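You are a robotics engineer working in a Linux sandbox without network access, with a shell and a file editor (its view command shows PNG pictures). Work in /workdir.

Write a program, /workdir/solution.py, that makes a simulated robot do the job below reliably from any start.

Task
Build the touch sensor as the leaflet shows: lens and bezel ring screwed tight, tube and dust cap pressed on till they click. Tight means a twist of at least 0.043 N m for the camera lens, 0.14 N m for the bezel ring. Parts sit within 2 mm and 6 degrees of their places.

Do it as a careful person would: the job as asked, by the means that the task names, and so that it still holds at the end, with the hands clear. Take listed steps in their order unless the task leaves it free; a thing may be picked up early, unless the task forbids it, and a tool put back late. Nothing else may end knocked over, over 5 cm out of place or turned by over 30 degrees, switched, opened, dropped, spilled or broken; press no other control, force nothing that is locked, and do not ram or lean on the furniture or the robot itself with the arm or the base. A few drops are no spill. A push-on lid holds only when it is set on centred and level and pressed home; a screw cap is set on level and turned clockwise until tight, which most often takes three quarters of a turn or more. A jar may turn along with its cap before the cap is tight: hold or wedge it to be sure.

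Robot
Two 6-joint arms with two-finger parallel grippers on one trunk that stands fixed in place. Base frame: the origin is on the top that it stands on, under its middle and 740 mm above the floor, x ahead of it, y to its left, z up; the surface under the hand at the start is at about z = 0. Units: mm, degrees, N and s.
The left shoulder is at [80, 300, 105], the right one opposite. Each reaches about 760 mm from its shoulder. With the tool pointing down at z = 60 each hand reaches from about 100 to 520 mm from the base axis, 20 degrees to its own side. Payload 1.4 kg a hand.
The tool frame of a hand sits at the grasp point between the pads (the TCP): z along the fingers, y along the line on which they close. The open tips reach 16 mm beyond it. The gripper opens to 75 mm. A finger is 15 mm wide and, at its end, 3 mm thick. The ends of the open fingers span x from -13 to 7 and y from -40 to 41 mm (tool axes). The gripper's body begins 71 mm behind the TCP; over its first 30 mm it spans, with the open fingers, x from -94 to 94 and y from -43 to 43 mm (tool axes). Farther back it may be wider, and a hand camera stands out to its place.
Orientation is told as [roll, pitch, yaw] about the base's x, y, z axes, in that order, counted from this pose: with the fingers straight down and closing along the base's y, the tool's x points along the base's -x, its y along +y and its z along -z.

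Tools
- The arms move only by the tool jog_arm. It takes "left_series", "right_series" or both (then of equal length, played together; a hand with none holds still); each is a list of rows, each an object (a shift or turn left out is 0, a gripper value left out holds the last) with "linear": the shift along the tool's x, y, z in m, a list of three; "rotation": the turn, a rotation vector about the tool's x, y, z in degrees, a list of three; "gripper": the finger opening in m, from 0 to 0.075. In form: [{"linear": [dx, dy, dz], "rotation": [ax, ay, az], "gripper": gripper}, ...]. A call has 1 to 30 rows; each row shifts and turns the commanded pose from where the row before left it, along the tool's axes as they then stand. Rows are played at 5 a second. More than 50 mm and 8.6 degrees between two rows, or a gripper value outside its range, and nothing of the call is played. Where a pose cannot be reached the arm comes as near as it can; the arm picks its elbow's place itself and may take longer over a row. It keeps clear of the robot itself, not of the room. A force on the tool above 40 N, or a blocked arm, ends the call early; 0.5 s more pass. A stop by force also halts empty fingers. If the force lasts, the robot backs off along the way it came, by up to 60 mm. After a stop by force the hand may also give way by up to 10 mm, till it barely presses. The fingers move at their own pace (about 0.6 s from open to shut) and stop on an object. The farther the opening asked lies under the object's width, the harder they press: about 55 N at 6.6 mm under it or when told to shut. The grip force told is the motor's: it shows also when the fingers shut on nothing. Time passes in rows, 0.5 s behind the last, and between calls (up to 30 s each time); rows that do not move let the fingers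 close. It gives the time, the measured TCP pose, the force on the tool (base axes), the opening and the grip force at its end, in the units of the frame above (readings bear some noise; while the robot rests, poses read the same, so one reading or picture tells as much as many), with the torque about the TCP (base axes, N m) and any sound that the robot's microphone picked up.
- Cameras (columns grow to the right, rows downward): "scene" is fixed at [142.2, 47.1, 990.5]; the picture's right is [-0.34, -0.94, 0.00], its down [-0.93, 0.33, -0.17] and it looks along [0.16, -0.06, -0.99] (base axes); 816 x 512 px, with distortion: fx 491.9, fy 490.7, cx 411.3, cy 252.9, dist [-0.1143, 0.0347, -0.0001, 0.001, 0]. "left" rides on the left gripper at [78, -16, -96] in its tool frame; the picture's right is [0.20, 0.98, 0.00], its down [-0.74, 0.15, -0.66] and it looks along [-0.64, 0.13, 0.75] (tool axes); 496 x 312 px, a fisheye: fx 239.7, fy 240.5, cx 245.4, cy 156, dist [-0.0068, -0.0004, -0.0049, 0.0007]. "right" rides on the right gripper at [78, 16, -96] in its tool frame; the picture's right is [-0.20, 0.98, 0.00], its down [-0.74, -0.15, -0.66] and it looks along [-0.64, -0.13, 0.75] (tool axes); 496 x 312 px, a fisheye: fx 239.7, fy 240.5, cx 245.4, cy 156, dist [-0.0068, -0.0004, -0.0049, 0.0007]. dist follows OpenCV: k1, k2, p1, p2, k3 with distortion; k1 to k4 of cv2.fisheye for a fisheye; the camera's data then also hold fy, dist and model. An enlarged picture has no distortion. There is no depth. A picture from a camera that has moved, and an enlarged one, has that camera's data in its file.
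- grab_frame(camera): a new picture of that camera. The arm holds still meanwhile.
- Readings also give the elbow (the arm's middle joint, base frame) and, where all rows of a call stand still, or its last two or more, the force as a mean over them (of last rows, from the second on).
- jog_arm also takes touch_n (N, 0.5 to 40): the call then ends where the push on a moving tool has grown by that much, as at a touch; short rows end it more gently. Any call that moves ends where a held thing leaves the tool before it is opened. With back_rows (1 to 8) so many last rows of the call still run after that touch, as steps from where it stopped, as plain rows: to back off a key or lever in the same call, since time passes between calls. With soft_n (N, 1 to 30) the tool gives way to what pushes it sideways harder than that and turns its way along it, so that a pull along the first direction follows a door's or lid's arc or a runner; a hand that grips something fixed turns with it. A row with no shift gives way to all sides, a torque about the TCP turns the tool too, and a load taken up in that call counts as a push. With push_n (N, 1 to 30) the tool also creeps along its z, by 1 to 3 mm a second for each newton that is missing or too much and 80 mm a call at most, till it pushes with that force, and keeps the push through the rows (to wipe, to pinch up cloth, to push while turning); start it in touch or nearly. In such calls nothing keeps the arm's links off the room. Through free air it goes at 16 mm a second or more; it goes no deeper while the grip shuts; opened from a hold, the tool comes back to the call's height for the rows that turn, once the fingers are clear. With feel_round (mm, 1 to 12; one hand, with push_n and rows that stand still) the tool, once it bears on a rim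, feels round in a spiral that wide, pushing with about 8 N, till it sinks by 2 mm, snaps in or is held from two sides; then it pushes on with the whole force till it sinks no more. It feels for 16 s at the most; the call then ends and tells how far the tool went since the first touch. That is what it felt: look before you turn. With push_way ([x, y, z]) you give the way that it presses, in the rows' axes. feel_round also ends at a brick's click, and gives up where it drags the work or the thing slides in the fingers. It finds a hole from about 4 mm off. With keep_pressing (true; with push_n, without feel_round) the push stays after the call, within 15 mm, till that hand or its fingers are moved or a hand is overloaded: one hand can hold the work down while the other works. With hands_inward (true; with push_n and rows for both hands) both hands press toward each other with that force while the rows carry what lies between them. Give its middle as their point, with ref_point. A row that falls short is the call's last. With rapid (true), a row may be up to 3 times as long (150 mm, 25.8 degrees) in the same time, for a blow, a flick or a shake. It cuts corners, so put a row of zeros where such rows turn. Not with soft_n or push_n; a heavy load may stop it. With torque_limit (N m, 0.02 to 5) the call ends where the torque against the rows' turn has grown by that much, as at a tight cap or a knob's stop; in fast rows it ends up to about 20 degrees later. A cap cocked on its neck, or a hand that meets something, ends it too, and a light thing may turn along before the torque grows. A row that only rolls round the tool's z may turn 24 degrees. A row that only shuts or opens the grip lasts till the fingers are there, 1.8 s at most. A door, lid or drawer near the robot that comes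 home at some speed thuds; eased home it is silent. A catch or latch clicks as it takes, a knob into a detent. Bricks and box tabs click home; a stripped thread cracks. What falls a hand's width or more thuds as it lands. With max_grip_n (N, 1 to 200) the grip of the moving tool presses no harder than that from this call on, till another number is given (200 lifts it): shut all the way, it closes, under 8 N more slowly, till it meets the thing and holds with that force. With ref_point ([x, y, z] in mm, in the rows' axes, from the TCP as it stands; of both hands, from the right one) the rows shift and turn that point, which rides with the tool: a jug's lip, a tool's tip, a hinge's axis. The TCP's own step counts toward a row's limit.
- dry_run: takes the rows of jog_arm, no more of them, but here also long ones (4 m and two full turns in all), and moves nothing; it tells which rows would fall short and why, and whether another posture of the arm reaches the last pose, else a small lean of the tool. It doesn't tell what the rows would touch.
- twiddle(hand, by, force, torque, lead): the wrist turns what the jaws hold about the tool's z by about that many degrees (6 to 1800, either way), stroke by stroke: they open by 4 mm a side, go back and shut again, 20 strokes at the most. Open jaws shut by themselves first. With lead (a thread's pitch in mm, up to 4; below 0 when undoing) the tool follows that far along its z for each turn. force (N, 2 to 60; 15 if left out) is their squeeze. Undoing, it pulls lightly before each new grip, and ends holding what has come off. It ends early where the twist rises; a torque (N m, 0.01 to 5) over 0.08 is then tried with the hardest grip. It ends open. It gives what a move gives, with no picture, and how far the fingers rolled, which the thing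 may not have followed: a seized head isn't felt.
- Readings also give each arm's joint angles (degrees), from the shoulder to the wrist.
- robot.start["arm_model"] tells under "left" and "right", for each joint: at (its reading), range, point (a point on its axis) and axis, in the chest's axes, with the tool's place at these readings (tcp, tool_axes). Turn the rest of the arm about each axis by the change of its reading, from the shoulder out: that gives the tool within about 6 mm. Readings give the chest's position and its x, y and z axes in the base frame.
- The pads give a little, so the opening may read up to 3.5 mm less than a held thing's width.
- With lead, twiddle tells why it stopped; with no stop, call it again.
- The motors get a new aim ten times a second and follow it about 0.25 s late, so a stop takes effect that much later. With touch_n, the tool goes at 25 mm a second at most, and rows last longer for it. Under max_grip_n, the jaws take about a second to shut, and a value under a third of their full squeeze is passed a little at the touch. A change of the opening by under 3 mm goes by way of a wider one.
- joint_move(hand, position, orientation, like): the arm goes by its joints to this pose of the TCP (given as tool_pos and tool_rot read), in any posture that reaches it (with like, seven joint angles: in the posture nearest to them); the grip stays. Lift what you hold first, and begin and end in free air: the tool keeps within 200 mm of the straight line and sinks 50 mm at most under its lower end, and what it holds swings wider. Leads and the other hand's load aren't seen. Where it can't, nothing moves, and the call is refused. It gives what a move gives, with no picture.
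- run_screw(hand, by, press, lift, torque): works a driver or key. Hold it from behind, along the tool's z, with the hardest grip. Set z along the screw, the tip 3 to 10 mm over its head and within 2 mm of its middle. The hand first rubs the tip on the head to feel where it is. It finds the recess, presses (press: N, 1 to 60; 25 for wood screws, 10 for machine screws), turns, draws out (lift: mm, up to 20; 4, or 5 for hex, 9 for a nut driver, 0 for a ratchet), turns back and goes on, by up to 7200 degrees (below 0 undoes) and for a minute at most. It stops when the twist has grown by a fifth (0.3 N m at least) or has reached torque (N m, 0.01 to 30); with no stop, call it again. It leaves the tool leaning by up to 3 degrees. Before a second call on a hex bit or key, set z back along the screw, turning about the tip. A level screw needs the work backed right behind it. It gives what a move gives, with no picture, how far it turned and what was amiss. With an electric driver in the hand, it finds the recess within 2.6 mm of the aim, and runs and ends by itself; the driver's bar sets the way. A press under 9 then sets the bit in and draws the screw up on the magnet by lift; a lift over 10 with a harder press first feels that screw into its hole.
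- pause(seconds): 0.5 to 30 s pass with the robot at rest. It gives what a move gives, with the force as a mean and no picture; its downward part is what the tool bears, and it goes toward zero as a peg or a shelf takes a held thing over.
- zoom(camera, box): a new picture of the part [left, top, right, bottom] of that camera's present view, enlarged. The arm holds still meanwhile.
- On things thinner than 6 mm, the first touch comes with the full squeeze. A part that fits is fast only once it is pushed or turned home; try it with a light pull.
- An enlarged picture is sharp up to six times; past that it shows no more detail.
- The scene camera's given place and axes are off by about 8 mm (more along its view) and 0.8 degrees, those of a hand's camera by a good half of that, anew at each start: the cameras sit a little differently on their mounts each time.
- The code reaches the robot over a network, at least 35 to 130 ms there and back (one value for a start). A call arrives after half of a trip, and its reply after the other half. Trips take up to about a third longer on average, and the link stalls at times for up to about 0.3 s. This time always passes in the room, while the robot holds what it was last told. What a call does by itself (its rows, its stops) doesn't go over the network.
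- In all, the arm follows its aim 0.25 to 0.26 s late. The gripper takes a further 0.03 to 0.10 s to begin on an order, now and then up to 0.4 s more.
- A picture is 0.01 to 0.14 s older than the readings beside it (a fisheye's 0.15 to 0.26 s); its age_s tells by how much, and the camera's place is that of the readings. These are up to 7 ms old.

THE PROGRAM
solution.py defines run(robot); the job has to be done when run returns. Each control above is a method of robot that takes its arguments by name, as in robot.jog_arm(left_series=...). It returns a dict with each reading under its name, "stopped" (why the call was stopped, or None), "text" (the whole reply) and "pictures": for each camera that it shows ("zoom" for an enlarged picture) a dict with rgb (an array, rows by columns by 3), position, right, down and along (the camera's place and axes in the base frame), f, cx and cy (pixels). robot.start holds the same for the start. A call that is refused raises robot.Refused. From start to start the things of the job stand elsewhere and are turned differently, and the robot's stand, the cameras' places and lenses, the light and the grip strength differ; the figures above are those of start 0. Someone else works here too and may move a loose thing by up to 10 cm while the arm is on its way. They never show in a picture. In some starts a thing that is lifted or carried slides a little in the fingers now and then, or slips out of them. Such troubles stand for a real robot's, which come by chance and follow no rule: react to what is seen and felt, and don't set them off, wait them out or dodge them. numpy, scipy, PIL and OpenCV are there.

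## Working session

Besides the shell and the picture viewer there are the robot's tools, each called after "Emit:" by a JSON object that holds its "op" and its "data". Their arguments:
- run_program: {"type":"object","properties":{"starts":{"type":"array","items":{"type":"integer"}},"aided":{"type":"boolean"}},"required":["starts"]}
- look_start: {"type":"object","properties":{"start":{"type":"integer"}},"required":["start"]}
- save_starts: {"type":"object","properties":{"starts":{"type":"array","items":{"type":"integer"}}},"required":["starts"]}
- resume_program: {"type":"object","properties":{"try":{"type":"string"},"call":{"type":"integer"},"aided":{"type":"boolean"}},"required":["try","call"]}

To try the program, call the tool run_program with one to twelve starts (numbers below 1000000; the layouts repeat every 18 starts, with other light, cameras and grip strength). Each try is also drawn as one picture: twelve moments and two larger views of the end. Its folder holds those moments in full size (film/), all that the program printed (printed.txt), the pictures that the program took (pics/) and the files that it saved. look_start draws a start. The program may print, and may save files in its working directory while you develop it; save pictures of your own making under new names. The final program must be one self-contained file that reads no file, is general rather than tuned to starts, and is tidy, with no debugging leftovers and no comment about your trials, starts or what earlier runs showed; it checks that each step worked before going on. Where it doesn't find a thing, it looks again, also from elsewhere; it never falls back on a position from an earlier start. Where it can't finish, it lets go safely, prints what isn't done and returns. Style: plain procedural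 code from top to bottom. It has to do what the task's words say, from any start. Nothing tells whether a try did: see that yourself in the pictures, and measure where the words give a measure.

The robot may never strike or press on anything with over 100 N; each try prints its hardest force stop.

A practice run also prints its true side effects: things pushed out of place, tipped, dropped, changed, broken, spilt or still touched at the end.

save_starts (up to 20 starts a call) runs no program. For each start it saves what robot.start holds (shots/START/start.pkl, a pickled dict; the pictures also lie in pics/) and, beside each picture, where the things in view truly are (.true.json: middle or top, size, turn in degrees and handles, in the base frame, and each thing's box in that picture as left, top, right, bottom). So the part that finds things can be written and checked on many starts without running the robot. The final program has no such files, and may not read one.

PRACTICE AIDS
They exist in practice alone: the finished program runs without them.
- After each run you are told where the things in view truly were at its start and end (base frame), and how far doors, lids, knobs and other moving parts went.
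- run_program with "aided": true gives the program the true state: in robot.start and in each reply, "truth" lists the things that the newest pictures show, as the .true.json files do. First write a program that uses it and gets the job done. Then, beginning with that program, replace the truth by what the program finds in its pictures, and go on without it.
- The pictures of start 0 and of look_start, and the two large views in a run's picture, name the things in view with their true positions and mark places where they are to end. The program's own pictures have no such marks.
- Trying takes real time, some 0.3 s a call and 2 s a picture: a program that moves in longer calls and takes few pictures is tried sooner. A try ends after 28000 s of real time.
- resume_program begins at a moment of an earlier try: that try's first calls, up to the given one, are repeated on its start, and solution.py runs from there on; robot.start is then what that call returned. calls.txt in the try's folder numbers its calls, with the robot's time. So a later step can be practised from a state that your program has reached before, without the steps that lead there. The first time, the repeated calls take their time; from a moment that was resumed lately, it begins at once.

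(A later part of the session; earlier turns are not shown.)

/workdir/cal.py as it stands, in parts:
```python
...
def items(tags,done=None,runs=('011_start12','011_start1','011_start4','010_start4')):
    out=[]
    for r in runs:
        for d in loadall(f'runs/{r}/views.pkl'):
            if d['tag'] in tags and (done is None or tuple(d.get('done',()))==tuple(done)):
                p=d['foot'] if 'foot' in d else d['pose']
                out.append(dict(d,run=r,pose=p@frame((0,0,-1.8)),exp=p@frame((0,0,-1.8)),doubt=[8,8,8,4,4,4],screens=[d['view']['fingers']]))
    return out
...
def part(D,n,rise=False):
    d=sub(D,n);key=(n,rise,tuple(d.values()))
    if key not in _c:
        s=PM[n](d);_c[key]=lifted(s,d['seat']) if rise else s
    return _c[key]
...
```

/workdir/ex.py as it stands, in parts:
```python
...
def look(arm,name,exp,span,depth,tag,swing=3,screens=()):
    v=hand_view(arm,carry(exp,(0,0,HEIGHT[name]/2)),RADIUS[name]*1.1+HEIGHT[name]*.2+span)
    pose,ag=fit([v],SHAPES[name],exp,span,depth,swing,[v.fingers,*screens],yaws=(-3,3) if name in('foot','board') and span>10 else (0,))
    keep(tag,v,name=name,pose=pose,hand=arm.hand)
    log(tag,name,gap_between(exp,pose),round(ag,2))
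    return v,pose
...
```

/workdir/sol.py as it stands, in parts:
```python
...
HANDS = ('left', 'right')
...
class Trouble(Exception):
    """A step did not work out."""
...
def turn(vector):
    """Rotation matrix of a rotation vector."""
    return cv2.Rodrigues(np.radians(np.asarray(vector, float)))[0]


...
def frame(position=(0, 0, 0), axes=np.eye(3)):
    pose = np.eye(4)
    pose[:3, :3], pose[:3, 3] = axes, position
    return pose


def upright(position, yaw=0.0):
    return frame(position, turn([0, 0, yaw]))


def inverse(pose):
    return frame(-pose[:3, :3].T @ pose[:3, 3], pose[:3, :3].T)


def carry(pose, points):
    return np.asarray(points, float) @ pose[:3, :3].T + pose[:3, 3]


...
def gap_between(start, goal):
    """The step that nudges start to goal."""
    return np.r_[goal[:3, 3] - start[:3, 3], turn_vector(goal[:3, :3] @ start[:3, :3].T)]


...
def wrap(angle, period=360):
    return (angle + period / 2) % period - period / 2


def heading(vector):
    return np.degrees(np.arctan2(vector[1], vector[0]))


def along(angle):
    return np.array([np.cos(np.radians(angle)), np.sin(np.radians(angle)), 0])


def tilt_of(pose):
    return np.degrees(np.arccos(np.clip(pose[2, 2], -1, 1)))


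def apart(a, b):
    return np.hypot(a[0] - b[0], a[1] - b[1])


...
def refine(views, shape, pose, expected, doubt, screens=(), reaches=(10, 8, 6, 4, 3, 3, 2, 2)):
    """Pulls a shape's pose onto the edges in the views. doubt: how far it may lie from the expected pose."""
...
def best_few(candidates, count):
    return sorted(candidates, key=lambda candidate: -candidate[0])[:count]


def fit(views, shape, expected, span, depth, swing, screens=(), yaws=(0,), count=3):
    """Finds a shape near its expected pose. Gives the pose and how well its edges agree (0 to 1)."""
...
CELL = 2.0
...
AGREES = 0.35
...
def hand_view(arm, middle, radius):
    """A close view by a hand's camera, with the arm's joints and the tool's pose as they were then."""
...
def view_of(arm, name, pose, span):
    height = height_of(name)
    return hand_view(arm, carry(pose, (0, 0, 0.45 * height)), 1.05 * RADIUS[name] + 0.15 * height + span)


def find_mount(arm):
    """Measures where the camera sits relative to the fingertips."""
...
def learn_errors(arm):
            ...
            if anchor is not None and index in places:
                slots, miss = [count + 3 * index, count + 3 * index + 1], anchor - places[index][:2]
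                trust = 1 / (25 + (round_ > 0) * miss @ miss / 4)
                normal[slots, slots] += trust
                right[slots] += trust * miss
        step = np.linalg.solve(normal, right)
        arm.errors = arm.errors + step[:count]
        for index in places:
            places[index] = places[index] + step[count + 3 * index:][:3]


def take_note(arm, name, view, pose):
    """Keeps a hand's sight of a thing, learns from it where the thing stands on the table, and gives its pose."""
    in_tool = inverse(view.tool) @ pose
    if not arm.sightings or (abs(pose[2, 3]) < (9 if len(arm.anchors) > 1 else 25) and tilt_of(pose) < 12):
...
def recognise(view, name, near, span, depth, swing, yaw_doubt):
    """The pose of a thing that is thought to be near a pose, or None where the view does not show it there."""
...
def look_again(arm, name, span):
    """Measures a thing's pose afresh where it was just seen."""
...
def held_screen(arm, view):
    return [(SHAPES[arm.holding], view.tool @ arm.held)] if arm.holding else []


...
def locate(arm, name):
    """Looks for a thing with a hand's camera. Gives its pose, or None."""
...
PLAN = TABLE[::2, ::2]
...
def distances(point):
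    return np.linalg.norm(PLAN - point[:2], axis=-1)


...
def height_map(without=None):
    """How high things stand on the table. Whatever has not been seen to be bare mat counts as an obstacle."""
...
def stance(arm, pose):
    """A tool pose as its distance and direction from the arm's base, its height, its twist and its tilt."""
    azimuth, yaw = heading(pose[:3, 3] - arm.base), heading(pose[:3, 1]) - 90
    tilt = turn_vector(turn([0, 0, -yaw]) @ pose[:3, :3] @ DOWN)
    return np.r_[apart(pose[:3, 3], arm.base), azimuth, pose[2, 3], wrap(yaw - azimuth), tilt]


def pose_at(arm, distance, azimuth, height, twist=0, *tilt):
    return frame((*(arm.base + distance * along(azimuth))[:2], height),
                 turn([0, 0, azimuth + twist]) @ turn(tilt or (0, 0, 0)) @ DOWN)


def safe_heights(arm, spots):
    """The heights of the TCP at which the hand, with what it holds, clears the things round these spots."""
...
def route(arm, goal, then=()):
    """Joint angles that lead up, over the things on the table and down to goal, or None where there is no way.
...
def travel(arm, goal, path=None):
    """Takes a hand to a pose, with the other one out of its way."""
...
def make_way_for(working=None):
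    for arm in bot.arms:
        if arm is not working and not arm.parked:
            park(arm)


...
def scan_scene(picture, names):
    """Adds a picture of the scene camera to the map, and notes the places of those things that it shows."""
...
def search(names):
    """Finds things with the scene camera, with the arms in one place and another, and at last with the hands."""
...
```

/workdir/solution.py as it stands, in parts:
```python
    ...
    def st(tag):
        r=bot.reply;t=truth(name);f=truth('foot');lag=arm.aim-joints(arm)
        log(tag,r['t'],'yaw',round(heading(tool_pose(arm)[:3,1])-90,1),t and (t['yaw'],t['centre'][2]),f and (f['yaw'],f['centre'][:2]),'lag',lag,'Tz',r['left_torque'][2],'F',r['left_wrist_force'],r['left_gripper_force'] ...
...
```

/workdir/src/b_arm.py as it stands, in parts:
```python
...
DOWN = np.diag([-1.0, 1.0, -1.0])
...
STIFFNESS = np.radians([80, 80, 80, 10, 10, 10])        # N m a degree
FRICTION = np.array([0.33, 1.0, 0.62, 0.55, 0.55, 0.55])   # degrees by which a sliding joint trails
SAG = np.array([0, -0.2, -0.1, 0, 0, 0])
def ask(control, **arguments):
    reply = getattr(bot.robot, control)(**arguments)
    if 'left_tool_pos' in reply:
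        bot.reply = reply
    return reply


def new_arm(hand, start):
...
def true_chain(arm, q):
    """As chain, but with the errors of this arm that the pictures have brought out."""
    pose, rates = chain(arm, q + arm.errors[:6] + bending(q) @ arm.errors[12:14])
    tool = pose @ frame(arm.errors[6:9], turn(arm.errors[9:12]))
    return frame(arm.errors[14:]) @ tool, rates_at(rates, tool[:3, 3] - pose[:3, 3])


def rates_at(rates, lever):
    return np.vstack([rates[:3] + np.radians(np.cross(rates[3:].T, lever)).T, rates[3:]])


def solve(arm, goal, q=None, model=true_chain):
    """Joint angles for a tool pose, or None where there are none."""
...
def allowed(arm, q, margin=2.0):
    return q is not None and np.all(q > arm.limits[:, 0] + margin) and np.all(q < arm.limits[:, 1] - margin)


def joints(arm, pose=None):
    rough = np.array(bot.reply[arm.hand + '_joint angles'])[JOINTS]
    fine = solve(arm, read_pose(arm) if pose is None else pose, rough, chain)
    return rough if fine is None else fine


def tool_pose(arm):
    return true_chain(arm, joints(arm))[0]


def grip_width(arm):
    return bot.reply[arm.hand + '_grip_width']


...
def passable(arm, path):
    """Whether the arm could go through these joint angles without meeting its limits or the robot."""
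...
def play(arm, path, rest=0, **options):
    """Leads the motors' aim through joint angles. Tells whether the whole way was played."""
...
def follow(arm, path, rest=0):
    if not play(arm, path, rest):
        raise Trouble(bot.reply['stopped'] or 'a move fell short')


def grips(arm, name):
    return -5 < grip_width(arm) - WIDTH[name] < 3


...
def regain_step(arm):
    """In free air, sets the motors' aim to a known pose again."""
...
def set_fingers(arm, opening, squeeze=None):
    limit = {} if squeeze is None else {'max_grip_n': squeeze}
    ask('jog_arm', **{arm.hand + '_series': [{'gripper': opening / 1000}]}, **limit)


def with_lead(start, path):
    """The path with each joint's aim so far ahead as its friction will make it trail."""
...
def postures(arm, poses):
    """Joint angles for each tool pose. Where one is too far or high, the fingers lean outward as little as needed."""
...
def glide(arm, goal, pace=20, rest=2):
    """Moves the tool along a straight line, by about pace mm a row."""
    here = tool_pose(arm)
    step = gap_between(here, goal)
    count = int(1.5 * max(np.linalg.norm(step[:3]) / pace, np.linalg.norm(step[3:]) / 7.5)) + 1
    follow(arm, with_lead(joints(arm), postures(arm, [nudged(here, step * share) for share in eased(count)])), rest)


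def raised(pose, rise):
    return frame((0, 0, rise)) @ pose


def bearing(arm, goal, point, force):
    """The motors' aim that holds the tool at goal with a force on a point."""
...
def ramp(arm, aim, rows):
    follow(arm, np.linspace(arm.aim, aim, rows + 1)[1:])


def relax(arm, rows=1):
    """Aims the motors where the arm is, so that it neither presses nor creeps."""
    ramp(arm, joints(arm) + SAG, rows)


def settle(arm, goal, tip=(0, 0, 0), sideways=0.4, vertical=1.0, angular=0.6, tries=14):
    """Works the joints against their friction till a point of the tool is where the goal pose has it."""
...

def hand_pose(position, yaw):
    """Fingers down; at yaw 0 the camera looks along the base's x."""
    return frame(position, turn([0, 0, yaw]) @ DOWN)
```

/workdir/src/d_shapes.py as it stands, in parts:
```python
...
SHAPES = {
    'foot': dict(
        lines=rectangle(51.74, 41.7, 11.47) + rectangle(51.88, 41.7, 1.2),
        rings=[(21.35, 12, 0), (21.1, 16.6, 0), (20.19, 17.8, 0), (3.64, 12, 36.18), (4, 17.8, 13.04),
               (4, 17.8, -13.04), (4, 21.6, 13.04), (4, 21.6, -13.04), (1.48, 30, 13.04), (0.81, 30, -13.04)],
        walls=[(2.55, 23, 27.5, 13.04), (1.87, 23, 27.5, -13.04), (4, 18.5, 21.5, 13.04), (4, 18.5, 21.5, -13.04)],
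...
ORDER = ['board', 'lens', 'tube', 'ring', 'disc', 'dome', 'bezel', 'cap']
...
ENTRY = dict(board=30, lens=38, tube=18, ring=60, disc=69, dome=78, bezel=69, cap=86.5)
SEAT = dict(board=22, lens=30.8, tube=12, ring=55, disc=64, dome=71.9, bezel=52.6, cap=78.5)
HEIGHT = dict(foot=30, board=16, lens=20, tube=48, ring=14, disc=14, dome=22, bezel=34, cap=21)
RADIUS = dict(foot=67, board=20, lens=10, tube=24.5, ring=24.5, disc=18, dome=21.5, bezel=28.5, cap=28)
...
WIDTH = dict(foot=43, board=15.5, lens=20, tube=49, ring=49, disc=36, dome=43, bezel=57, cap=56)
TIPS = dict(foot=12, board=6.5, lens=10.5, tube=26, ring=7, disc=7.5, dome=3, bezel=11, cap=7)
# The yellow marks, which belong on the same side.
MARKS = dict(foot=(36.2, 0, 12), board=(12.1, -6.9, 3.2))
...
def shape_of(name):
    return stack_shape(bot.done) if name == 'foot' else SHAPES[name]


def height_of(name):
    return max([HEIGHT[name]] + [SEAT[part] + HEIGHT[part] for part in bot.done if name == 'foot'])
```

```bash
cd /workdir; python3 - <<'E'
s=open('src/f_look.py').read()
s=s.replace("""            places[index] = places[index] + step[count + 3 * index:][:3]
""","""            places[index] = places[index] + step[count + 3 * index:][:3]
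    for other in bot.arms:
        if other is arm or not other.sightings:
            other.errors[14:16] = arm.errors[14:16]
            other.base = other.points[0] + other.errors[14:]
""")
open('src/f_look.py','w').write(s)
s=open('src/b_arm.py').read()
s=s.replace("""        bot.reply = reply
    return reply""","""        bot.reply = reply
    bot.sounds += str(reply.get('heard', ''))
    return reply""")
s=s.replace('''def hand_pose(position, yaw):
    """Fingers down; at yaw 0 the camera looks along the base's x."""
    return frame(position, turn([0, 0, yaw]) @ DOWN)
''','''def in_reach(arm, *poses):
    return all(allowed(arm, solve(arm, pose), 3) for pose in poses)
''')
open('src/b_arm.py','w').write(s)
s=open('src/d_shapes.py').read()
s=s.replace("TIPS = dict(foot=12,","TIPS = dict(foot=12.5,")
s=s.replace("""HEIGHT = dict(""","""# A screwed part first drops onto its thread: the height there, and the twist that it is given (N m).
THREADS = dict(lens=(34.3, 0.12), bezel=(57, 0.25))
SNAPS = ('tube', 'cap')
HEIGHT = dict(""")
open('src/d_shapes.py','w').write(s)
E
cat > src/h_handle.py <<'E'

# ---------------------------------------------------------------- picking up and putting down

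def reach_at(height):
    """How far from its base an arm can hold its fingers straight down, with the TCP at this height."""
    return 465 - 0.25 * height - 0.0035 * height ** 2


def hover_height(name):
    """The height of a part's underside as it comes over the build."""
    return max([HEIGHT['foot']] + [SEAT[part] + HEIGHT[part] for part in ORDER[:ORDER.index(name)]]) + 16


def can_build(arm, name, spots, margin=0):
    """At which of these places of the foot an arm can put a part on."""
    distance = np.linalg.norm(spots[..., :2] - arm.base[:2], axis=-1)
    return ((distance > 180 + margin) & (distance < reach_at(hover_height(name) + TIPS[name] + 16) + 8 - margin)
            & (np.linalg.norm(spots[..., :2], axis=-1) > 120 + margin))


def twist_at(arm, pose, yaw=0.0):
    """The twist of a hand that stands over a thing, turned from it by yaw."""
    return wrap(heading(pose[:3, 0]) + yaw - heading(pose[:3, 3] - arm.base))


def opening_for(name):
    return min(75, WIDTH[name] + 22)


def hand_points(opening):
    """Points on the fingers, the gripper's body and its camera, in the tool's frame."""
    fingers = [(x, side * (opening / 2 + y), 16 - back) for back in (0, 10, 20, 32, 46, 61) for side in (1, -1)
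               for x in (5, -0.46 * back, -5.5 - 0.92 * back) for y in (0, max(3 + 0.2 * back, 0.45 * back - 5))]
    body = [(x, y, -71) for x in (-94, -47, 0, 47, 94) for y in (-43, 0, 43)]
    return np.array(fingers + body + [(78, 0, -75), (100, 0, -96)])


def obstacles_near(name, spot):
    heights = height_map(name)
    near = (heights > 0) & (distances(spot) < 150)
    return np.c_[PLAN[near], heights[near]].astype(np.float32)


def crowding(name, tool, obstacles):
    """A cost for how near the open hand comes to obstacles."""
    offsets = carry(tool, hand_points(opening_for(name))).astype(np.float32)[:, None] - obstacles
    offsets[..., 2] = np.maximum(offsets[..., 2], 0)
    shortfall = np.maximum(0, 18 - np.sqrt((offsets ** 2).sum(-1).min(1, initial=1e4))) ** 2
    return shortfall.max() / 30 + shortfall.mean() / 8


def grasp_pose(name, yaw, lean):
    """The tool round a thing, turned from it by yaw and leaning about the line on which the fingers close."""
    pose = bot.places[name]
    pads = upright(carry(pose, (0, 0, TIPS[name] + 4)), heading(pose[:3, 0]) + yaw)
    return pads @ frame(axes=turn([0, -lean, 0]) @ DOWN) @ frame((0, 0, -12))


def goes_straight_on(arm, name, yaw, lean):
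    """Whether a part in this grasp can be put on the foot without changing hands or grasps."""
    foot = bot.places['foot']
    fits = name != 'board' or (yaw % 180 == 0 and abs(twist_at(arm, foot, yaw)) < 110)
    return fits and abs(lean) <= 12 and can_build(arm, name, foot[:3, 3])


def grasps(name, arms):
    """All ways to take a thing, as (cost, arm, yaw, lean), the best first."""
    pose = bot.places[name]
    obstacles, options = obstacles_near(name, pose[:3, 3]), []
    for arm in arms:
        distance = apart(pose[:3, 3], arm.base)
        yaws = (0, 90, 180, 270) if name == 'board' else np.arange(-112, 113, 16) - twist_at(arm, pose)
        for yaw in yaws if distance < 560 else ():
            twist = twist_at(arm, pose, yaw)
            for lean in (0, 12, -12, 24, -24) if abs(twist) < 115 else ():
                cost = (crowding(name, grasp_pose(name, yaw, lean), obstacles) + 0.6 * (twist / 90) ** 2 + abs(lean) / 8
                        + max(0, distance - 400) / 40 + distance / 500 + 0.3 * arm.parked)
                if name != 'foot':
                    cost += 6 * (not goes_straight_on(arm, name, yaw, lean))
                    cost += apart(bot.places['foot'][:3, 3], arm.base) / 200
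                cost += 4 * sum(tried is arm and abs(twist - was) < 20 and lean == leant
                                for tried, was, leant in bot.failed_grasps)
                options.append((cost, arm, yaw, lean))
    return sorted(options, key=lambda option: option[0])


def go_over(name, arms):
    """Brings an open hand over a thing, ready for the best grasp that it can get to."""
    for cost, arm, yaw, lean in grasps(name, arms):
        grasp = grasp_pose(name, yaw, lean)
        outward = frame(8 * along(heading(grasp[:3, 3] - arm.base)))
        if not in_reach(arm, outward @ raised(grasp, 5)):
            continue
        make_way_for(arm)
        above = raised(grasp, height_of(name) - TIPS[name] + 45)
        above[2, 3] = max(above[2, 3], safe_heights(arm, [grasp[:3, 3]])[0])
        path = route(arm, above, [raised(grasp, 25), grasp])
        trace('grasp', name, arm.hand, 'cost', cost, 'twist', twist_at(arm, bot.places[name], yaw), 'lean', lean, path is not None)
        if path:
            if grip_width(arm) < 70:
                set_fingers(arm, 75)
            travel(arm, above, path)
            return arm, yaw, lean
    raise Trouble(f'no hand can get to the {name}')


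def note_held(arm, tool, pose):
    """Keeps where a thing sits in the fingers. A round one is counted as having the hand's yaw."""
    arm.held = inverse(tool) @ pose
    if arm.holding not in MARKS:
        arm.held = arm.held @ upright((0, 0, 0), heading(arm.held[1, :3]) - 90)


def measure_held(arm, screens=()):
    name = arm.holding
    view = hand_view(arm, (tool_pose(arm) @ arm.held)[:3, 3], RADIUS[name] + 18 + 0.3 * HEIGHT[name])
    for span in (4, 12):
        pose, agreement = fit([view], shape_of(name), view.tool @ arm.held, span, span, span, view.screens + list(screens))
        trace('held', name, gap_between(view.tool @ arm.held, pose), agreement, keep=(view, shape_of(name), pose))
        if agreement > AGREES:
            note_held(arm, view.tool, pose)
            return view
    raise Trouble(f'the {name} does not sit well in the fingers')


def pick_up(name, arms):
    """Takes a thing. Gives the arm, and whether it can put the thing straight on the foot."""
    for _ in range(4):
        arm, yaw, lean = go_over(name, arms)
        if locate(arm, name) is None:
            del bot.places[name]
            raise Trouble(f'the {name} is not where it was')
        step = gap_between(tool_pose(arm), grasp_pose(name, yaw, lean))
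        if np.hypot(*step[:2]) < 18 and abs(step[5]) < 15:
            break
    bot.failed_grasps.append((arm, twist_at(arm, bot.places[name], yaw), lean))
    if opening_for(name) < 75:
        set_fingers(arm, opening_for(name))
    glide(arm, raised(grasp_pose(name, yaw, lean), height_of(name) - TIPS[name] + 10))
    look_again(arm, name, 8)
    glide(arm, raised(grasp_pose(name, yaw, lean), 2), pace=10)
    pose = look_again(arm, name, 5)
    settle(arm, grasp_pose(name, yaw, lean), (0, 0, 14), sideways=0.9, vertical=1.2, angular=1.2, tries=8)
    set_fingers(arm, 0, squeeze=200)
    trace('closed', name, grip_width(arm))
    if not grips(arm, name):
        raise Trouble(f'the fingers missed the {name}')
    arm.holding = name
    note_held(arm, tool_pose(arm), pose)
    bot.failed_grasps.pop()
    bot.scene_places[name] = None
    del bot.places[name]
    glide(arm, raised(tool_pose(arm), 32 if name == 'foot' else 20))
    measure_held(arm)
    return arm, name != 'foot' and goes_straight_on(arm, name, yaw, lean)


def let_go(arm):
    name = arm.holding
    relax(arm, 2)
    bot.places[name] = tool_pose(arm) @ arm.held
    arm.holding = None
    set_fingers(arm, opening_for(name))
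    glide(arm, raised(tool_pose(arm), height_of(name) - TIPS[name] + 14), pace=10)


def put_down(arm, spot, taker=None):
    """Stands the held thing on the table. The board is turned so that the taker can bring it to the foot."""
    name, options = arm.holding, []
    obstacles = obstacles_near(name, spot)
    for twist in range(-105, 106, 15):
        hand_yaw = heading(inverse(arm.held)[:3, 1]) - 90
        place = upright((*spot[:2], 0), heading(spot[:2] - arm.base[:2]) + twist - hand_yaw)
        tool = place @ inverse(arm.held)
        cost = crowding(name, tool, obstacles) + abs(twist) / 100
        if name == 'board' and taker:
            twists = np.abs([[twist_at(taker, pose, yaw) for pose in (place, bot.places['foot'])] for yaw in (0, 180)])
            cost += (twists.sum(1) / 100 + np.maximum(0, twists.max(1) - 90) / 2).min()
        options.append((-cost, tool))
    for _, tool in best_few(options, len(options)):
        above = raised(tool, 35 if name == 'foot' else 22)
        path = in_reach(arm, raised(tool, 10)) and route(arm, above, [tool])
        if path:
            travel(arm, above, path)
            for depth in (4, 9, 14):
                glide(arm, raised(tool, -depth), pace=6)
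                trace('put down', name, tool_pose(arm)[2, 3] - tool[2, 3])
                if tool_pose(arm)[2, 3] > tool[2, 3] - depth + 3:
                    break
            let_go(arm)
            bot.places[name] = upright((*bot.places[name][:2, 3], 0), heading(bot.places[name][:3, 0]))
            return
    raise Trouble(f'the {name} cannot be put down')


def room_map(without):
    """For each place on the table, how far it is to the nearest obstacle."""
    return cv2.distanceTransform((height_map(without) == 0).astype(np.uint8), cv2.DIST_L2, 5) * 2 * CELL


def awkwardness(arm):
    distance = distances(arm.base)
    return np.maximum(0, distance - 370) / 12 + np.maximum(0, 220 - distance) / 8 + 1e3 * (distance > 440)


def set_aside(arm):
    """Puts the held thing on a free spot, where the arm that is nearest to the foot can take it."""
    name, foot = arm.holding, bot.places.get('foot')
    taker = None if foot is None else min(bot.arms, key=lambda other: apart(foot[:3, 3], other.base))
    room = room_map(name)
    cost = (np.maximum(0, RADIUS[name] + 45 - room) / 4 + 1e4 * (room < RADIUS[name] + 6) + awkwardness(arm)
            + awkwardness(taker or arm) + distances(tool_pose(arm)[:3, 3]) / 150)
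    trace('set aside', name, PLAN[np.unravel_index(cost.argmin(), cost.shape)], cost.min())
    put_down(arm, PLAN[np.unravel_index(cost.argmin(), cost.shape)], taker)


def handovers(spots, margin):
    """The number of parts that would have to change hands, with the foot at these places."""
    count = 0
    for name in ORDER[len(bot.done):]:
        builders = [can_build(arm, name, spots, margin) for arm in bot.arms]
        takers = [name not in bot.places or apart(bot.places[name][:3, 3], arm.base) < 455 for arm in bot.arms]
        direct = (builders[0] & takers[0]) | (builders[1] & takers[1])
        count = count + np.where(direct, 0, np.where(builders[0] | builders[1], 1, 20))
    return count


def better_foot_spot():
    """A place for the foot that is worth moving it to, and the arm to move it; or None."""
    here = bot.places['foot'][:3, 3]
    arm, room = min(bot.arms, key=lambda other: apart(here, other.base)), room_map('foot')
    cost = (handovers(PLAN, 22) + 3 + distances(here) / 150 + np.maximum(0, 84 - room) / 8
            + 1e3 * (room < 66) + awkwardness(arm))
    best = np.unravel_index(cost.argmin(), cost.shape)
    trace('foot spot', here[:2], handovers(here, 0), PLAN[best], cost[best], room[best])
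    return (PLAN[best], arm) if cost[best] < handovers(here, 0) and 'tube' not in bot.done else None


def bring_foot_in_reach():
    move = better_foot_spot()
    if move:
        spot, arm = move
        pick_up('foot', [arm])
        put_down(arm, spot)

E
cat > src/i_build.py <<'E'

# ---------------------------------------------------------------- putting a part on

# Heights at which a part is lined up anew, before it goes down over something.
STOPS = dict(tube=(29,), bezel=(88,))
# How the aim is shifted, along and across the camera's view, from try to try.
SHIFTS = ((0, 0), (0, 0), (1.2, 0), (-1.2, 0), (0, 1.2), (0, -1.2))


def over_foot(arm, height, yaw, shift=(0, 0)):
    """The tool's pose that has the held part on the foot's axis, at this height and yaw."""
    return bot.places['foot'] @ upright((0, 0, height), yaw) @ frame((*shift, 0)) @ inverse(arm.held)


def held_place(arm):
    """Where the held part is in the foot's frame."""
    return (inverse(bot.places['foot']) @ tool_pose(arm) @ arm.held)[:3, 3]


def come_over_foot(arm):
    """Brings the held part over the foot. Gives the yaw at which it is to go on."""
    name = arm.holding
    for _ in range(4):
        search(['foot'])
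        foot = bot.places['foot']
        yaws = [0] if name == 'board' else np.array([0, 30, -30, 60, -60, 90, -90]) - twist_at(arm, foot)
        for yaw in yaws:
            above, seated = over_foot(arm, hover_height(name), yaw), over_foot(arm, SEAT[name], yaw)
            path = in_reach(arm, raised(above, 3), seated) and route(arm, above, [seated])
            if path:
                break
        else:
            raise Trouble(f'the {arm.hand} hand cannot put the {name} on')
        travel(arm, above, path)
        if locate(arm, 'foot') is None:
            del bot.places['foot']
        elif np.hypot(*held_place(arm)[:2]) < 15 and abs(gap_between(foot, bot.places['foot'])[5]) < 12:
            return yaw
    raise Trouble('the foot is not found under the hand')


def gauge(arm):
    """Measures the held part and the foot under it. Tells whether the foot is still there."""
    shape, foot = shape_of('foot'), bot.places['foot']
    close = measure_held(arm, [(shape, foot)])
    wide = view_of(arm, 'foot', foot, 5)
    found, agreement = fit([wide, close], shape, foot, 5, 5, 1.5, wide.screens + held_screen(arm, wide))
    if agreement > AGREES - 0.04:
        bot.places['foot'] = found
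    trace('gauge', held_place(arm), gap_between(foot, found), agreement, keep=(wide, shape, found))
    return agreement > AGREES - 0.04


def shoulder_way(arm):
    """How the held part moves with a degree of the shoulder alone."""
    tool, rates = true_chain(arm, joints(arm))
    return rates_at(rates, tool[:3, :3] @ arm.held[:3, 3])[:3, 1]


def line_up(arm, height, yaw, shift, slack):
    """Holds the part so that the shoulder alone will take it to the foot's axis at this height, 4 mm lower."""
    def goal():
        way = shoulder_way(arm)
        return frame(way / way[2] * 4) @ over_foot(arm, height, yaw, shift)

    glide(arm, raised(goal(), 2), pace=8)
    for round_ in range(4):
        if not gauge(arm):
            return False
        miss = np.hypot(*gap_between(tool_pose(arm) @ arm.held, goal() @ arm.held)[:2])
        if miss > 1.5 * slack or round_ == 0:
            settle(arm, goal(), arm.held[:3, 3], sideways=slack)
        if miss < 2.5 * slack and round_ > 0 or slack > 0.5:
            break
    return True


def sink(arm, height):
    """Lowers the part to a height, or till it bears. The other joints stay stuck, so the part cannot stray."""
    step = 1 / abs(shoulder_way(arm)[2])
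    aim = joints(arm) + SAG
    aim[1] += FRICTION[1] + 1.5 * step
    for _ in range(12):
        aim[1] += 1.5 * step
        follow(arm, [aim.copy()])
        if held_place(arm)[2] < height or (aim - SAG - joints(arm))[1] > FRICTION[1] + 4 * step:
            break
    trace('sunk', held_place(arm), _)


def press(arm, yaw, shift, force):
    """Presses the part down, rocking the wrist a little against friction. Gives the height that it comes to."""
    goal = over_foot(arm, held_place(arm)[2], yaw, shift)
    aim = bearing(arm, goal, (goal @ arm.held)[:3, 3], np.array([0, 0, -force]))
    aim[1] += FRICTION[1]
    rocking = [aim + 0.9 * np.r_[0, 0, 0, along(angle)] for angle in range(0, 480, 60)]
    follow(arm, list(np.linspace(arm.aim, aim, 3)[1:]) + rocking + [aim])
    trace('pressed', force, held_place(arm), bot.reply[arm.hand + '_wrist_force'], bot.reply.get('heard'))
    return held_place(arm)[2]


def slide_home(arm, yaw, shift):
    """Lets a part in as far as it goes without force. Tells whether it went."""
    name = arm.holding
    rest = THREADS[name][0] if name in THREADS else SEAT[name]
    entered = ENTRY[name] - min(3, 0.55 * (ENTRY[name] - rest))
    sink(arm, entered - 0.5)
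    if held_place(arm)[2] > entered and all(press(arm, yaw, shift, force) > entered for force in (2, 4)):
        return False
    if held_place(arm)[2] > rest + 3:
        glide(arm, over_foot(arm, rest, yaw), pace=3, rest=0)
    return any(press(arm, yaw, (0, 0), force) < rest + 2 for force in (2, 4, 7))


def snap_home(arm, yaw, shift):
    """Presses a part on till it clicks. Tells whether it did."""
    name, bot.sounds = arm.holding, ''
    sink(arm, ENTRY[name] - 3)
    for force in (3, 6, 10, 14, 18, 22, 26, 30):
        height = press(arm, yaw, shift, force)
        if 'snap' in bot.sounds or 'click' in bot.sounds:
            press(arm, yaw, (0, 0), force)
            return True
        if force >= 6 and height > ENTRY[name] + 2.5:
            break
    return False


def insert(arm):
    """Puts the held part in its place on the foot and lets go."""
    name, yaw = arm.holding, None
    for shift in SHIFTS:
        if yaw is None:
            yaw = come_over_foot(arm)
            if not all(line_up(arm, height - 4, yaw, (0, 0), 0.7) for height in STOPS.get(name, ())):
                yaw = None
                continue
        regain_step(arm)
        if not line_up(arm, ENTRY[name] - 0.5, yaw, shift, 0.4):
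            yaw = None
        elif (snap_home if name in SNAPS else slide_home)(arm, yaw, shift):
            ramp(arm, joints(arm) + SAG, 4 if name in SNAPS else 1)
            let_go(arm)
            return
        else:
            relax(arm, 3)
            glide(arm, raised(tool_pose(arm), ENTRY[name] + 5 - held_place(arm)[2]), pace=4)
    raise Trouble(f'the {name} does not go on')


def inspect(arm, name):
    """Looks at a part that was let go on the build. Gives how high over its seat it stands; None if it is askew."""
    if grip_width(arm) < 70:
        set_fingers(arm, 75)
    foot, stack = bot.places['foot'], shape_of('foot')
    seat = foot @ frame((0, 0, SEAT[name]))
    wide = hand_view(arm, carry(foot, (0, 0, 0.4 * (SEAT[name] + HEIGHT[name]))), 85)
    found, agreement = fit([wide], stack, foot, 10, 8, 1.5, wide.screens + [(SHAPES[name], seat)], (-8, -4, 0, 4, 8))
    trace('inspect foot', gap_between(foot, found), agreement, keep=(wide, stack, found))
    if agreement < AGREES - 0.04:
        raise Trouble('the foot is no longer where it was seen')
    bot.places['foot'] = foot = found
    close = view_of(arm, name, foot @ frame((0, 0, SEAT[name])), 14)
    starts = [foot @ frame((0, 0, SEAT[name] + rise)) for rise in (0, 2.5, 5, 8)]
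    pose, agreement = max((refine([close], SHAPES[name], start, start, [0.2, 0.2, 5, 2, 2, 3], close.screens + [(stack, foot)])
                           for start in starts), key=lambda pair: pair[1])
    bot.places[name], offset = pose, inverse(foot) @ pose
    trace('inspect', name, offset[:3, 3] - (0, 0, SEAT[name]), tilt_of(offset), agreement, keep=(close, SHAPES[name], pose))
    straight = agreement > AGREES - 0.05 and np.hypot(*offset[:2, 3]) < 2.2 and tilt_of(offset) < 5
    return offset[2, 3] - SEAT[name] if straight else None


# ---------------------------------------------------------------- screwing

def turning_pose(arm, name, twist, rise=0):
    """The tool round a part on the build, along its axis."""
    foot = bot.places['foot']
    return foot @ upright((0, 0, SEAT[name] + TIPS[name] + 17.5 + rise), twist - twist_at(arm, foot)) @ frame(axes=DOWN)


def sweep(arm, name, start, end, rise=0, force=0, step=7.5):
    """The motors' aims that roll the hand about the build's axis, pressing down with a force."""
    poses = [turning_pose(arm, name, twist, rise) for twist in np.linspace(start, end, int(abs(end - start) / step) + 2)]
    path = postures(arm, poses)
    loads = [rates_at(true_chain(arm, q)[1], np.zeros(3))[2] * -force for q in path]
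    return with_lead(joints(arm), path) + np.degrees(loads) / 1000 / STIFFNESS


def stroke_ends(arm, name):
    """The twists between which the hand can roll round a part."""
    for ends in ((100, -100), (60, -100), (100, -60), (60, -60), (20, -80), (80, -20), (30, -30)):
        now = stance(arm, tool_pose(arm))[3]
        if (in_reach(arm, *[turning_pose(arm, name, twist, 4) for twist in (*ends, 0)])
                and passable(arm, np.r_[sweep(arm, name, now, ends[0]), sweep(arm, name, *ends)])):
            return ends
    raise Trouble(f'there is no room to turn the {name}')


def foot_turn(arm, name):
    """Looks at the foot past the open fingers. Gives by how much it has turned since the last look."""
    before, view = bot.places['foot'], view_of(arm, 'foot', bot.places['foot'], 10)
    view.screens.append((SHAPES[name], before @ frame((0, 0, SEAT[name] + 2))))
    pose = recognise(view, 'foot', before, 8, 5, 1.5, 20)
    if pose is None:
        raise Trouble('the foot is no longer where it was seen')
    bot.places['foot'] = pose
    return wrap(heading(pose[:3, 0]) - heading(before[:3, 0]))


def screw(arm, name):
    """Turns a part clockwise, stroke by stroke, till it is tight."""
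    first, last = stroke_ends(arm, name)
    clear = HEIGHT[name] - TIPS[name] + 12
    follow(arm, sweep(arm, name, stance(arm, tool_pose(arm))[3], first, clear), rest=2)
    foot_turn(arm, name)
    set_fingers(arm, opening_for(name))
    glide(arm, turning_pose(arm, name, first), pace=10)
    foot_turn(arm, name)
    resisted = False
    for stroke in range(int(2400 / (first - last))):
        settle(arm, turning_pose(arm, name, first), (0, 0, 12), sideways=1.2, vertical=1.5, angular=1.2, tries=5)
        set_fingers(arm, 0, squeeze=200 if resisted or name == 'bezel' else 20)
        trace('stroke', stroke, grip_width(arm), bot.reply[arm.hand + '_gripper_force'])
        if not grips(arm, name):
            raise Trouble(f'the fingers missed the {name}')
        if resisted:
            for k in range(10):
                play(arm, sweep(arm, name, first - 2 * k, first - 2 * k - 2, force=2 if name == 'lens' or k < 5 else 10)[1:], rest=1)
                trace('test', k, bot.reply[arm.hand + '_torque'], arm.aim - joints(arm), stance(arm, tool_pose(arm))[3], bot.reply.get('heard'))
            relax(arm, 2)
        else:
            stopped = not play(arm, sweep(arm, name, first, last, force=2), torque_limit=THREADS[name][1])
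            trace('turned', stance(arm, tool_pose(arm))[3], bot.reply[arm.hand + '_torque'], bot.reply['stopped'], bot.reply.get('heard'))
        set_fingers(arm, opening_for(name), squeeze=200)
        regain_step(arm)
        follow(arm, sweep(arm, name, stance(arm, tool_pose(arm))[3], first), rest=2)
        turned = foot_turn(arm, name)
        trace('foot turned', turned)
        if resisted and turned < -2:
            break
        resisted = not resisted and (stopped or turned < -3)
    glide(arm, turning_pose(arm, name, first, clear), pace=10)

E
cat > src/j_main.py <<'E'

# ---------------------------------------------------------------- the job

def free_hands():
    """After a mishap: stands a held thing on the table, or opens the fingers and lifts them clear."""
    for arm in bot.arms:
        if arm.holding and grips(arm, arm.holding):
            set_aside(arm)
        elif not arm.parked:
            arm.holding = None
            relax(arm)
            if grip_width(arm) < 70:
                set_fingers(arm, min(75, grip_width(arm) + 14), squeeze=200)
            here = tool_pose(arm)
            glide(arm, raised(here, max(0, safe_heights(arm, [here[:3, 3]])[0] - here[2, 3])), pace=12)


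def add_part(name):
    """Brings one part from wherever it lies to its place. Tells whether it is there, or was only handed on."""
    search(['foot', name])
    bring_foot_in_reach()
    arm, straight_on = pick_up(name, bot.arms)
    if not straight_on:
        set_aside(arm)
        return False
    insert(arm)
    rise = inspect(arm, name)
    if name in THREADS and rise is not None:
        screw(arm, name)
        rise = inspect(arm, name)
    if rise is None or rise > 1.8:
        raise Trouble(f'the {name} is not in its place')
    return True


def get_ready():
    scan_scene(bot.robot.start['pictures']['scene'], [])
    for arm in bot.arms:
        regain_step(arm)
        follow(arm, with_lead(joints(arm), route(arm, pose_at(arm, 210, 0, 125))), rest=2)
        find_mount(arm)
    search(['foot'] + ORDER)


def run(robot):
    bot.robot, bot.reply, bot.sounds = robot, robot.start, ''
    bot.arms = [new_arm(hand, robot.start) for hand in HANDS]
    bot.places, bot.scene_places, bot.done = {}, {}, []
    bot.mat = np.zeros(PLAN.shape[:2], bool)
    try:
        get_ready()
    except Trouble as trouble:
        print(trouble)
    for name in ORDER:
        bot.failed_grasps, mishap = [], False
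        trace('=====', name, part=name)
        for _ in range(8):
            try:
                if mishap:
                    free_hands()
                mishap = False
                if add_part(name):
                    bot.done.append(name)
                    del bot.places[name]
                    break
            except (Trouble, robot.Refused) as trouble:
                print(f'{name}: {trouble}')
                mishap = True
        else:
            break
    try:
        free_hands()
        make_way_for()
    except (Trouble, robot.Refused) as trouble:
        print(trouble)
    left = ORDER[len(bot.done):]
    print('Not done: ' + ', '.join(left) if left else 'The touch sensor is built.')
E
cat > tr.py <<'E'
"""development wrapper: tracing with truth, kept views"""
import sys,pickle,time,os,traceback,builtins
import numpy as np,cv2
np.set_printoptions(precision=1,suppress=True,linewidth=250)
cv2.setNumThreads(1)
TN={'foot':'sensor foot','board':'camera board','ring':'light ring','disc':'acrylic disc','dome':'gel dome','lens':'camera lens','tube':'sensor tube','bezel':'bezel ring','cap':'dust cap','holder':'lens holder'}
def install(G):
    bot=G['bot'];st=dict(part=None,truth={},n=0,t0=time.time());out=open('out.txt','a')
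    def fmt(x):
        if isinstance(x,(float,np.floating)): return f'{x:.2f}'
        return str(x)
    def tstr():
        T=st['truth'];p=T.get(TN.get(st['part']));f=T.get('sensor foot')
        if not p: return ''
        s=f"| {p['centre'][0]:.0f},{p['centre'][1]:.0f} z{p['foot_top_z'][0]:.0f} y{p['yaw']:.0f} t{p['tilt']}"
        if f:
            d=np.array(p['centre'][:2])-f['centre'][:2]
            if np.hypot(*d)<25:
                d=G['turn']([0,0,-f['yaw']])[:2,:2]@d;s=f"| rel {d[0]:.1f},{d[1]:.1f} z{p['foot_top_z'][0]:.0f} y{p['yaw']:.0f} t{p['tilt']}"
            s+=f" F {f['centre'][0]:.0f},{f['centre'][1]:.0f} y{f['yaw']:.0f}"
        return s
    def trace(*a,keep=None,part=None):
        if part: st['part']=part
        tag=''
        if keep:
            v,shape,pose=keep;d={k:x for k,x in vars(v).items() if k not in('sharp','soft','rgb')};d['png']=cv2.imencode('.png',v.rgb,[cv2.IMWRITE_PNG_COMPRESSION,1])[1]
            with open('views.pkl','ab') as f: pickle.dump(dict(n=st['n'],tag=' '.join(map(fmt,a[:2])),args=a,view=d,shape=shape,pose=pose,t=bot.reply['t'],truth=dict(st['truth']),done=list(bot.done),part=st['part'],foot=bot.places.get('foot')),f)
            tag=f"#{st['n']}";st['n']+=1
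        out.write(f"{bot.reply['t']:.0f} {' '.join(map(fmt,a))} {tag} {tstr()}\n");out.flush()
    def pr(*a):
        trace('PRINT',*a);builtins.print(f"{bot.reply['t']:.0f}",*a)
    G['trace']=trace;G['print']=pr
    ask0=G['ask'];lg=open('log.pkl','wb')
    def ask(control,**k):
        try: r=ask0(control,**k)
        except bot.robot.Refused as e: trace('REFUSED',control,str(e)[:200]);raise
        for t in r.get('truth',()):
            o=st['truth'].get(t['name'])
            if o and t['name']!=TN.get(st['part']) and np.hypot(o['centre'][0]-t['centre'][0],o['centre'][1]-t['centre'][1])>25 and t['foot_top_z'][0]<3 and not any(a.holding for a in bot.arms if a.holding=='foot'): trace('MOVED',t['name'],o['centre'],t['centre'],t['tilt'])
            elif o and t['name']==TN.get(st['part']) and np.hypot(o['centre'][0]-t['centre'][0],o['centre'][1]-t['centre'][1])>12 and not any(a.holding for a in bot.arms): trace('MOVED',t['name'],o['centre'],t['centre'],t['tilt'])
            st['truth'][t['name']]=t
        pickle.dump((control,k,{a:b for a,b in r.items() if a not in('pictures','text')},{a.hand:a.aim.copy() for a in bot.arms}),lg);lg.flush()
        odd=[l for l in r['text'].split('\n') if any(w in l for w in('stopped','out of reach','leant','heard','fall short'))]
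        if odd: trace('NOTE',control,[l[:170] for l in odd])
        return r
    G['ask']=ask
    run0=G['run']
    def run(robot):
        for t in robot.start.get('truth',()): st['truth'][t['name']]=t
        try: run0(robot)
        except Exception: out.write(traceback.format_exc());out.flush();raise
        finally:
            for a in bot.arms: trace('errors',a.hand,a.errors)
            trace('END real',time.time()-st['t0'],'cpu',time.process_time())
    G['run']=run
E
cat > build.py <<'E'
import glob,sys,re
s=''.join(open(f).read() for f in sorted(glob.glob('/workdir/src/[a-z]_*.py'))).rstrip('\n')+'\n'
open('/workdir/sol.py','w').write(s+'\n\ndef trace(*a,**k): pass\n')
if '--dev' in sys.argv:
    open('/workdir/solution.py','w').write(s+"\n\nimport sys; sys.path.insert(0,'/workdir')\nimport tr; tr.install(globals())\n")
if '--final' in sys.argv:
    s=''.join(l for l in s.splitlines(True) if not l.lstrip().startswith('trace('))
    assert 'trace' not in s
    open('/workdir/solution.py','w').write(s)
E
python3 build.py --dev; python3 -m pyflakes sol.py 2>&1 | head; wc -l sol.py
```

```text
python3.13: No module named pyflakes
1650 sol.py
```

```bash
cd /workdir; ls; wc -l src/*; cat build.py; cat tr.py
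```

```text
__pycache__
ba.py
build.py
bundle.py
c1.py
c2.py
c3.py
c4.py
c5.py
cal.py
calall.pkl
calall2.pkl
calall3.pkl
calfoot.pkl
calpairs.pkl
d1.py
d2.py
d3.py
dev.py
dv.py
ex.py
ex2.py
ex3.py
footD.pkl
kin.py
lay.py
models.py
mont.py
old
pics
plot.py
runs
shots
sol.py
solution.py
src
start0
t10.py
t2.py
t7.py
tr.py
v1.py
v2.py
v3.py
v4.py
v5.py
v6.py
vis.py
z4.pkl
   85 src/a_base.py
  268 src/b_arm.py
  199 src/c_fit.py
   97 src/d_shapes.py
   96 src/e_find.py
  166 src/f_look.py
  171 src/g_travel.py
  245 src/h_handle.py
  243 src/i_build.py
   77 src/j_main.py
 1647 total
import glob,sys,re
s=''.join(open(f).read() for f in sorted(glob.glob('/workdir/src/[a-z]_*.py'))).rstrip('\n')+'\n'
open('/workdir/sol.py','w').write(s+'\n\ndef trace(*a,**k): pass\n')
if '--dev' in sys.argv:
    open('/workdir/solution.py','w').write(s+"\n\nimport sys; sys.path.insert(0,'/workdir')\nimport tr; tr.install(globals())\n")
if '--final' in sys.argv:
    s=''.join(l for l in s.splitlines(True) if not l.lstrip().startswith('trace('))
    assert 'trace' not in s
    open('/workdir/solution.py','w').write(s)
"""development wrapper: tracing with truth, kept views"""
import sys,pickle,time,os,traceback,builtins
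import numpy as np,cv2
np.set_printoptions(precision=1,suppress=True,linewidth=250)
cv2.setNumThreads(1)
TN={'foot':'sensor foot','board':'camera board','ring':'light ring','disc':'acrylic disc','dome':'gel dome','lens':'camera lens','tube':'sensor tube','bezel':'bezel ring','cap':'dust cap','holder':'lens holder'}
def install(G):
    bot=G['bot'];st=dict(part=None,truth={},n=0,t0=time.time());out=open('out.txt','a')
    def fmt(x):
        if isinstance(x,(float,np.floating)): return f'{x:.2f}'
        return str(x)
    def tstr():
        T=st['truth'];p=T.get(TN.get(st['part']));f=T.get('sensor foot')
        if not p: return ''
        s=f"| {p['centre'][0]:.0f},{p['centre'][1]:.0f} z{p['foot_top_z'][0]:.0f} y{p['yaw']:.0f} t{p['tilt']}"
        if f:
            d=np.array(p['centre'][:2])-f['centre'][:2]
            if np.hypot(*d)<25:
                d=G['turn']([0,0,-f['yaw']])[:2,:2]@d;s=f"| rel {d[0]:.1f},{d[1]:.1f} z{p['foot_top_z'][0]:.0f} y{p['yaw']:.0f} t{p['tilt']}"
            s+=f" F {f['centre'][0]:.0f},{f['centre'][1]:.0f} y{f['yaw']:.0f}"
        return s
    def trace(*a,keep=None,part=None):
        if part: st['part']=part
        tag=''
        if keep:
            v,shape,pose=keep;d={k:x for k,x in vars(v).items() if k not in('sharp','soft','rgb')};d['png']=cv2.imencode('.png',v.rgb,[cv2.IMWRITE_PNG_COMPRESSION,1])[1]
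            with open('views.pkl','ab') as f: pickle.dump(dict(n=st['n'],tag=' '.join(map(fmt,a[:2])),args=a,view=d,shape=shape,pose=pose,t=bot.reply['t'],truth=dict(st['truth']),done=list(bot.done),part=st['part'],foot=bot.places.get('foot')),f)
            tag=f"#{st['n']}";st['n']+=1
        out.write(f"{bot.reply['t']:.0f} {' '.join(map(fmt,a))} {tag} {tstr()}\n");out.flush()
    def pr(*a):
        trace('PRINT',*a);builtins.print(f"{bot.reply['t']:.0f}",*a)
    G['trace']=trace;G['print']=pr
    ask0=G['ask'];lg=open('log.pkl','wb')
    def ask(control,**k):
        try: r=ask0(control,**k)
        except bot.robot.Refused as e: trace('REFUSED',control,str(e)[:200]);raise
        for t in r.get('truth',()):
            o=st['truth'].get(t['name'])
            if o and t['name']!=TN.get(st['part']) and np.hypot(o['centre'][0]-t['centre'][0],o['centre'][1]-t['centre'][1])>25 and t['foot_top_z'][0]<3 and not any(a.holding for a in bot.arms if a.holding=='foot'): trace('MOVED',t['name'],o['centre'],t['centre'],t['tilt'])
            elif o and t['name']==TN.get(st['part']) and np.hypot(o['centre'][0]-t['centre'][0],o['centre'][1]-t['centre'][1])>12 and not any(a.holding for a in bot.arms): trace('MOVED',t['name'],o['centre'],t['centre'],t['tilt'])
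            st['truth'][t['name']]=t
        pickle.dump((control,k,{a:b for a,b in r.items() if a not in('pictures','text')},{a.hand:a.aim.copy() for a in bot.arms}),lg);lg.flush()
        odd=[l for l in r['text'].split('\n') if any(w in l for w in('stopped','out of reach','leant','heard','fall short'))]
        if odd: trace('NOTE',control,[l[:170] for l in odd])
        return r
    G['ask']=ask
    run0=G['run']
    def run(robot):
        for t in robot.start.get('truth',()): st['truth'][t['name']]=t
        try: run0(robot)
        except Exception: out.write(traceback.format_exc());out.flush();raise
        finally:
            for a in bot.arms: trace('errors',a.hand,a.errors)
            trace('END real',time.time()-st['t0'],'cpu',time.process_time())
    G['run']=run
```

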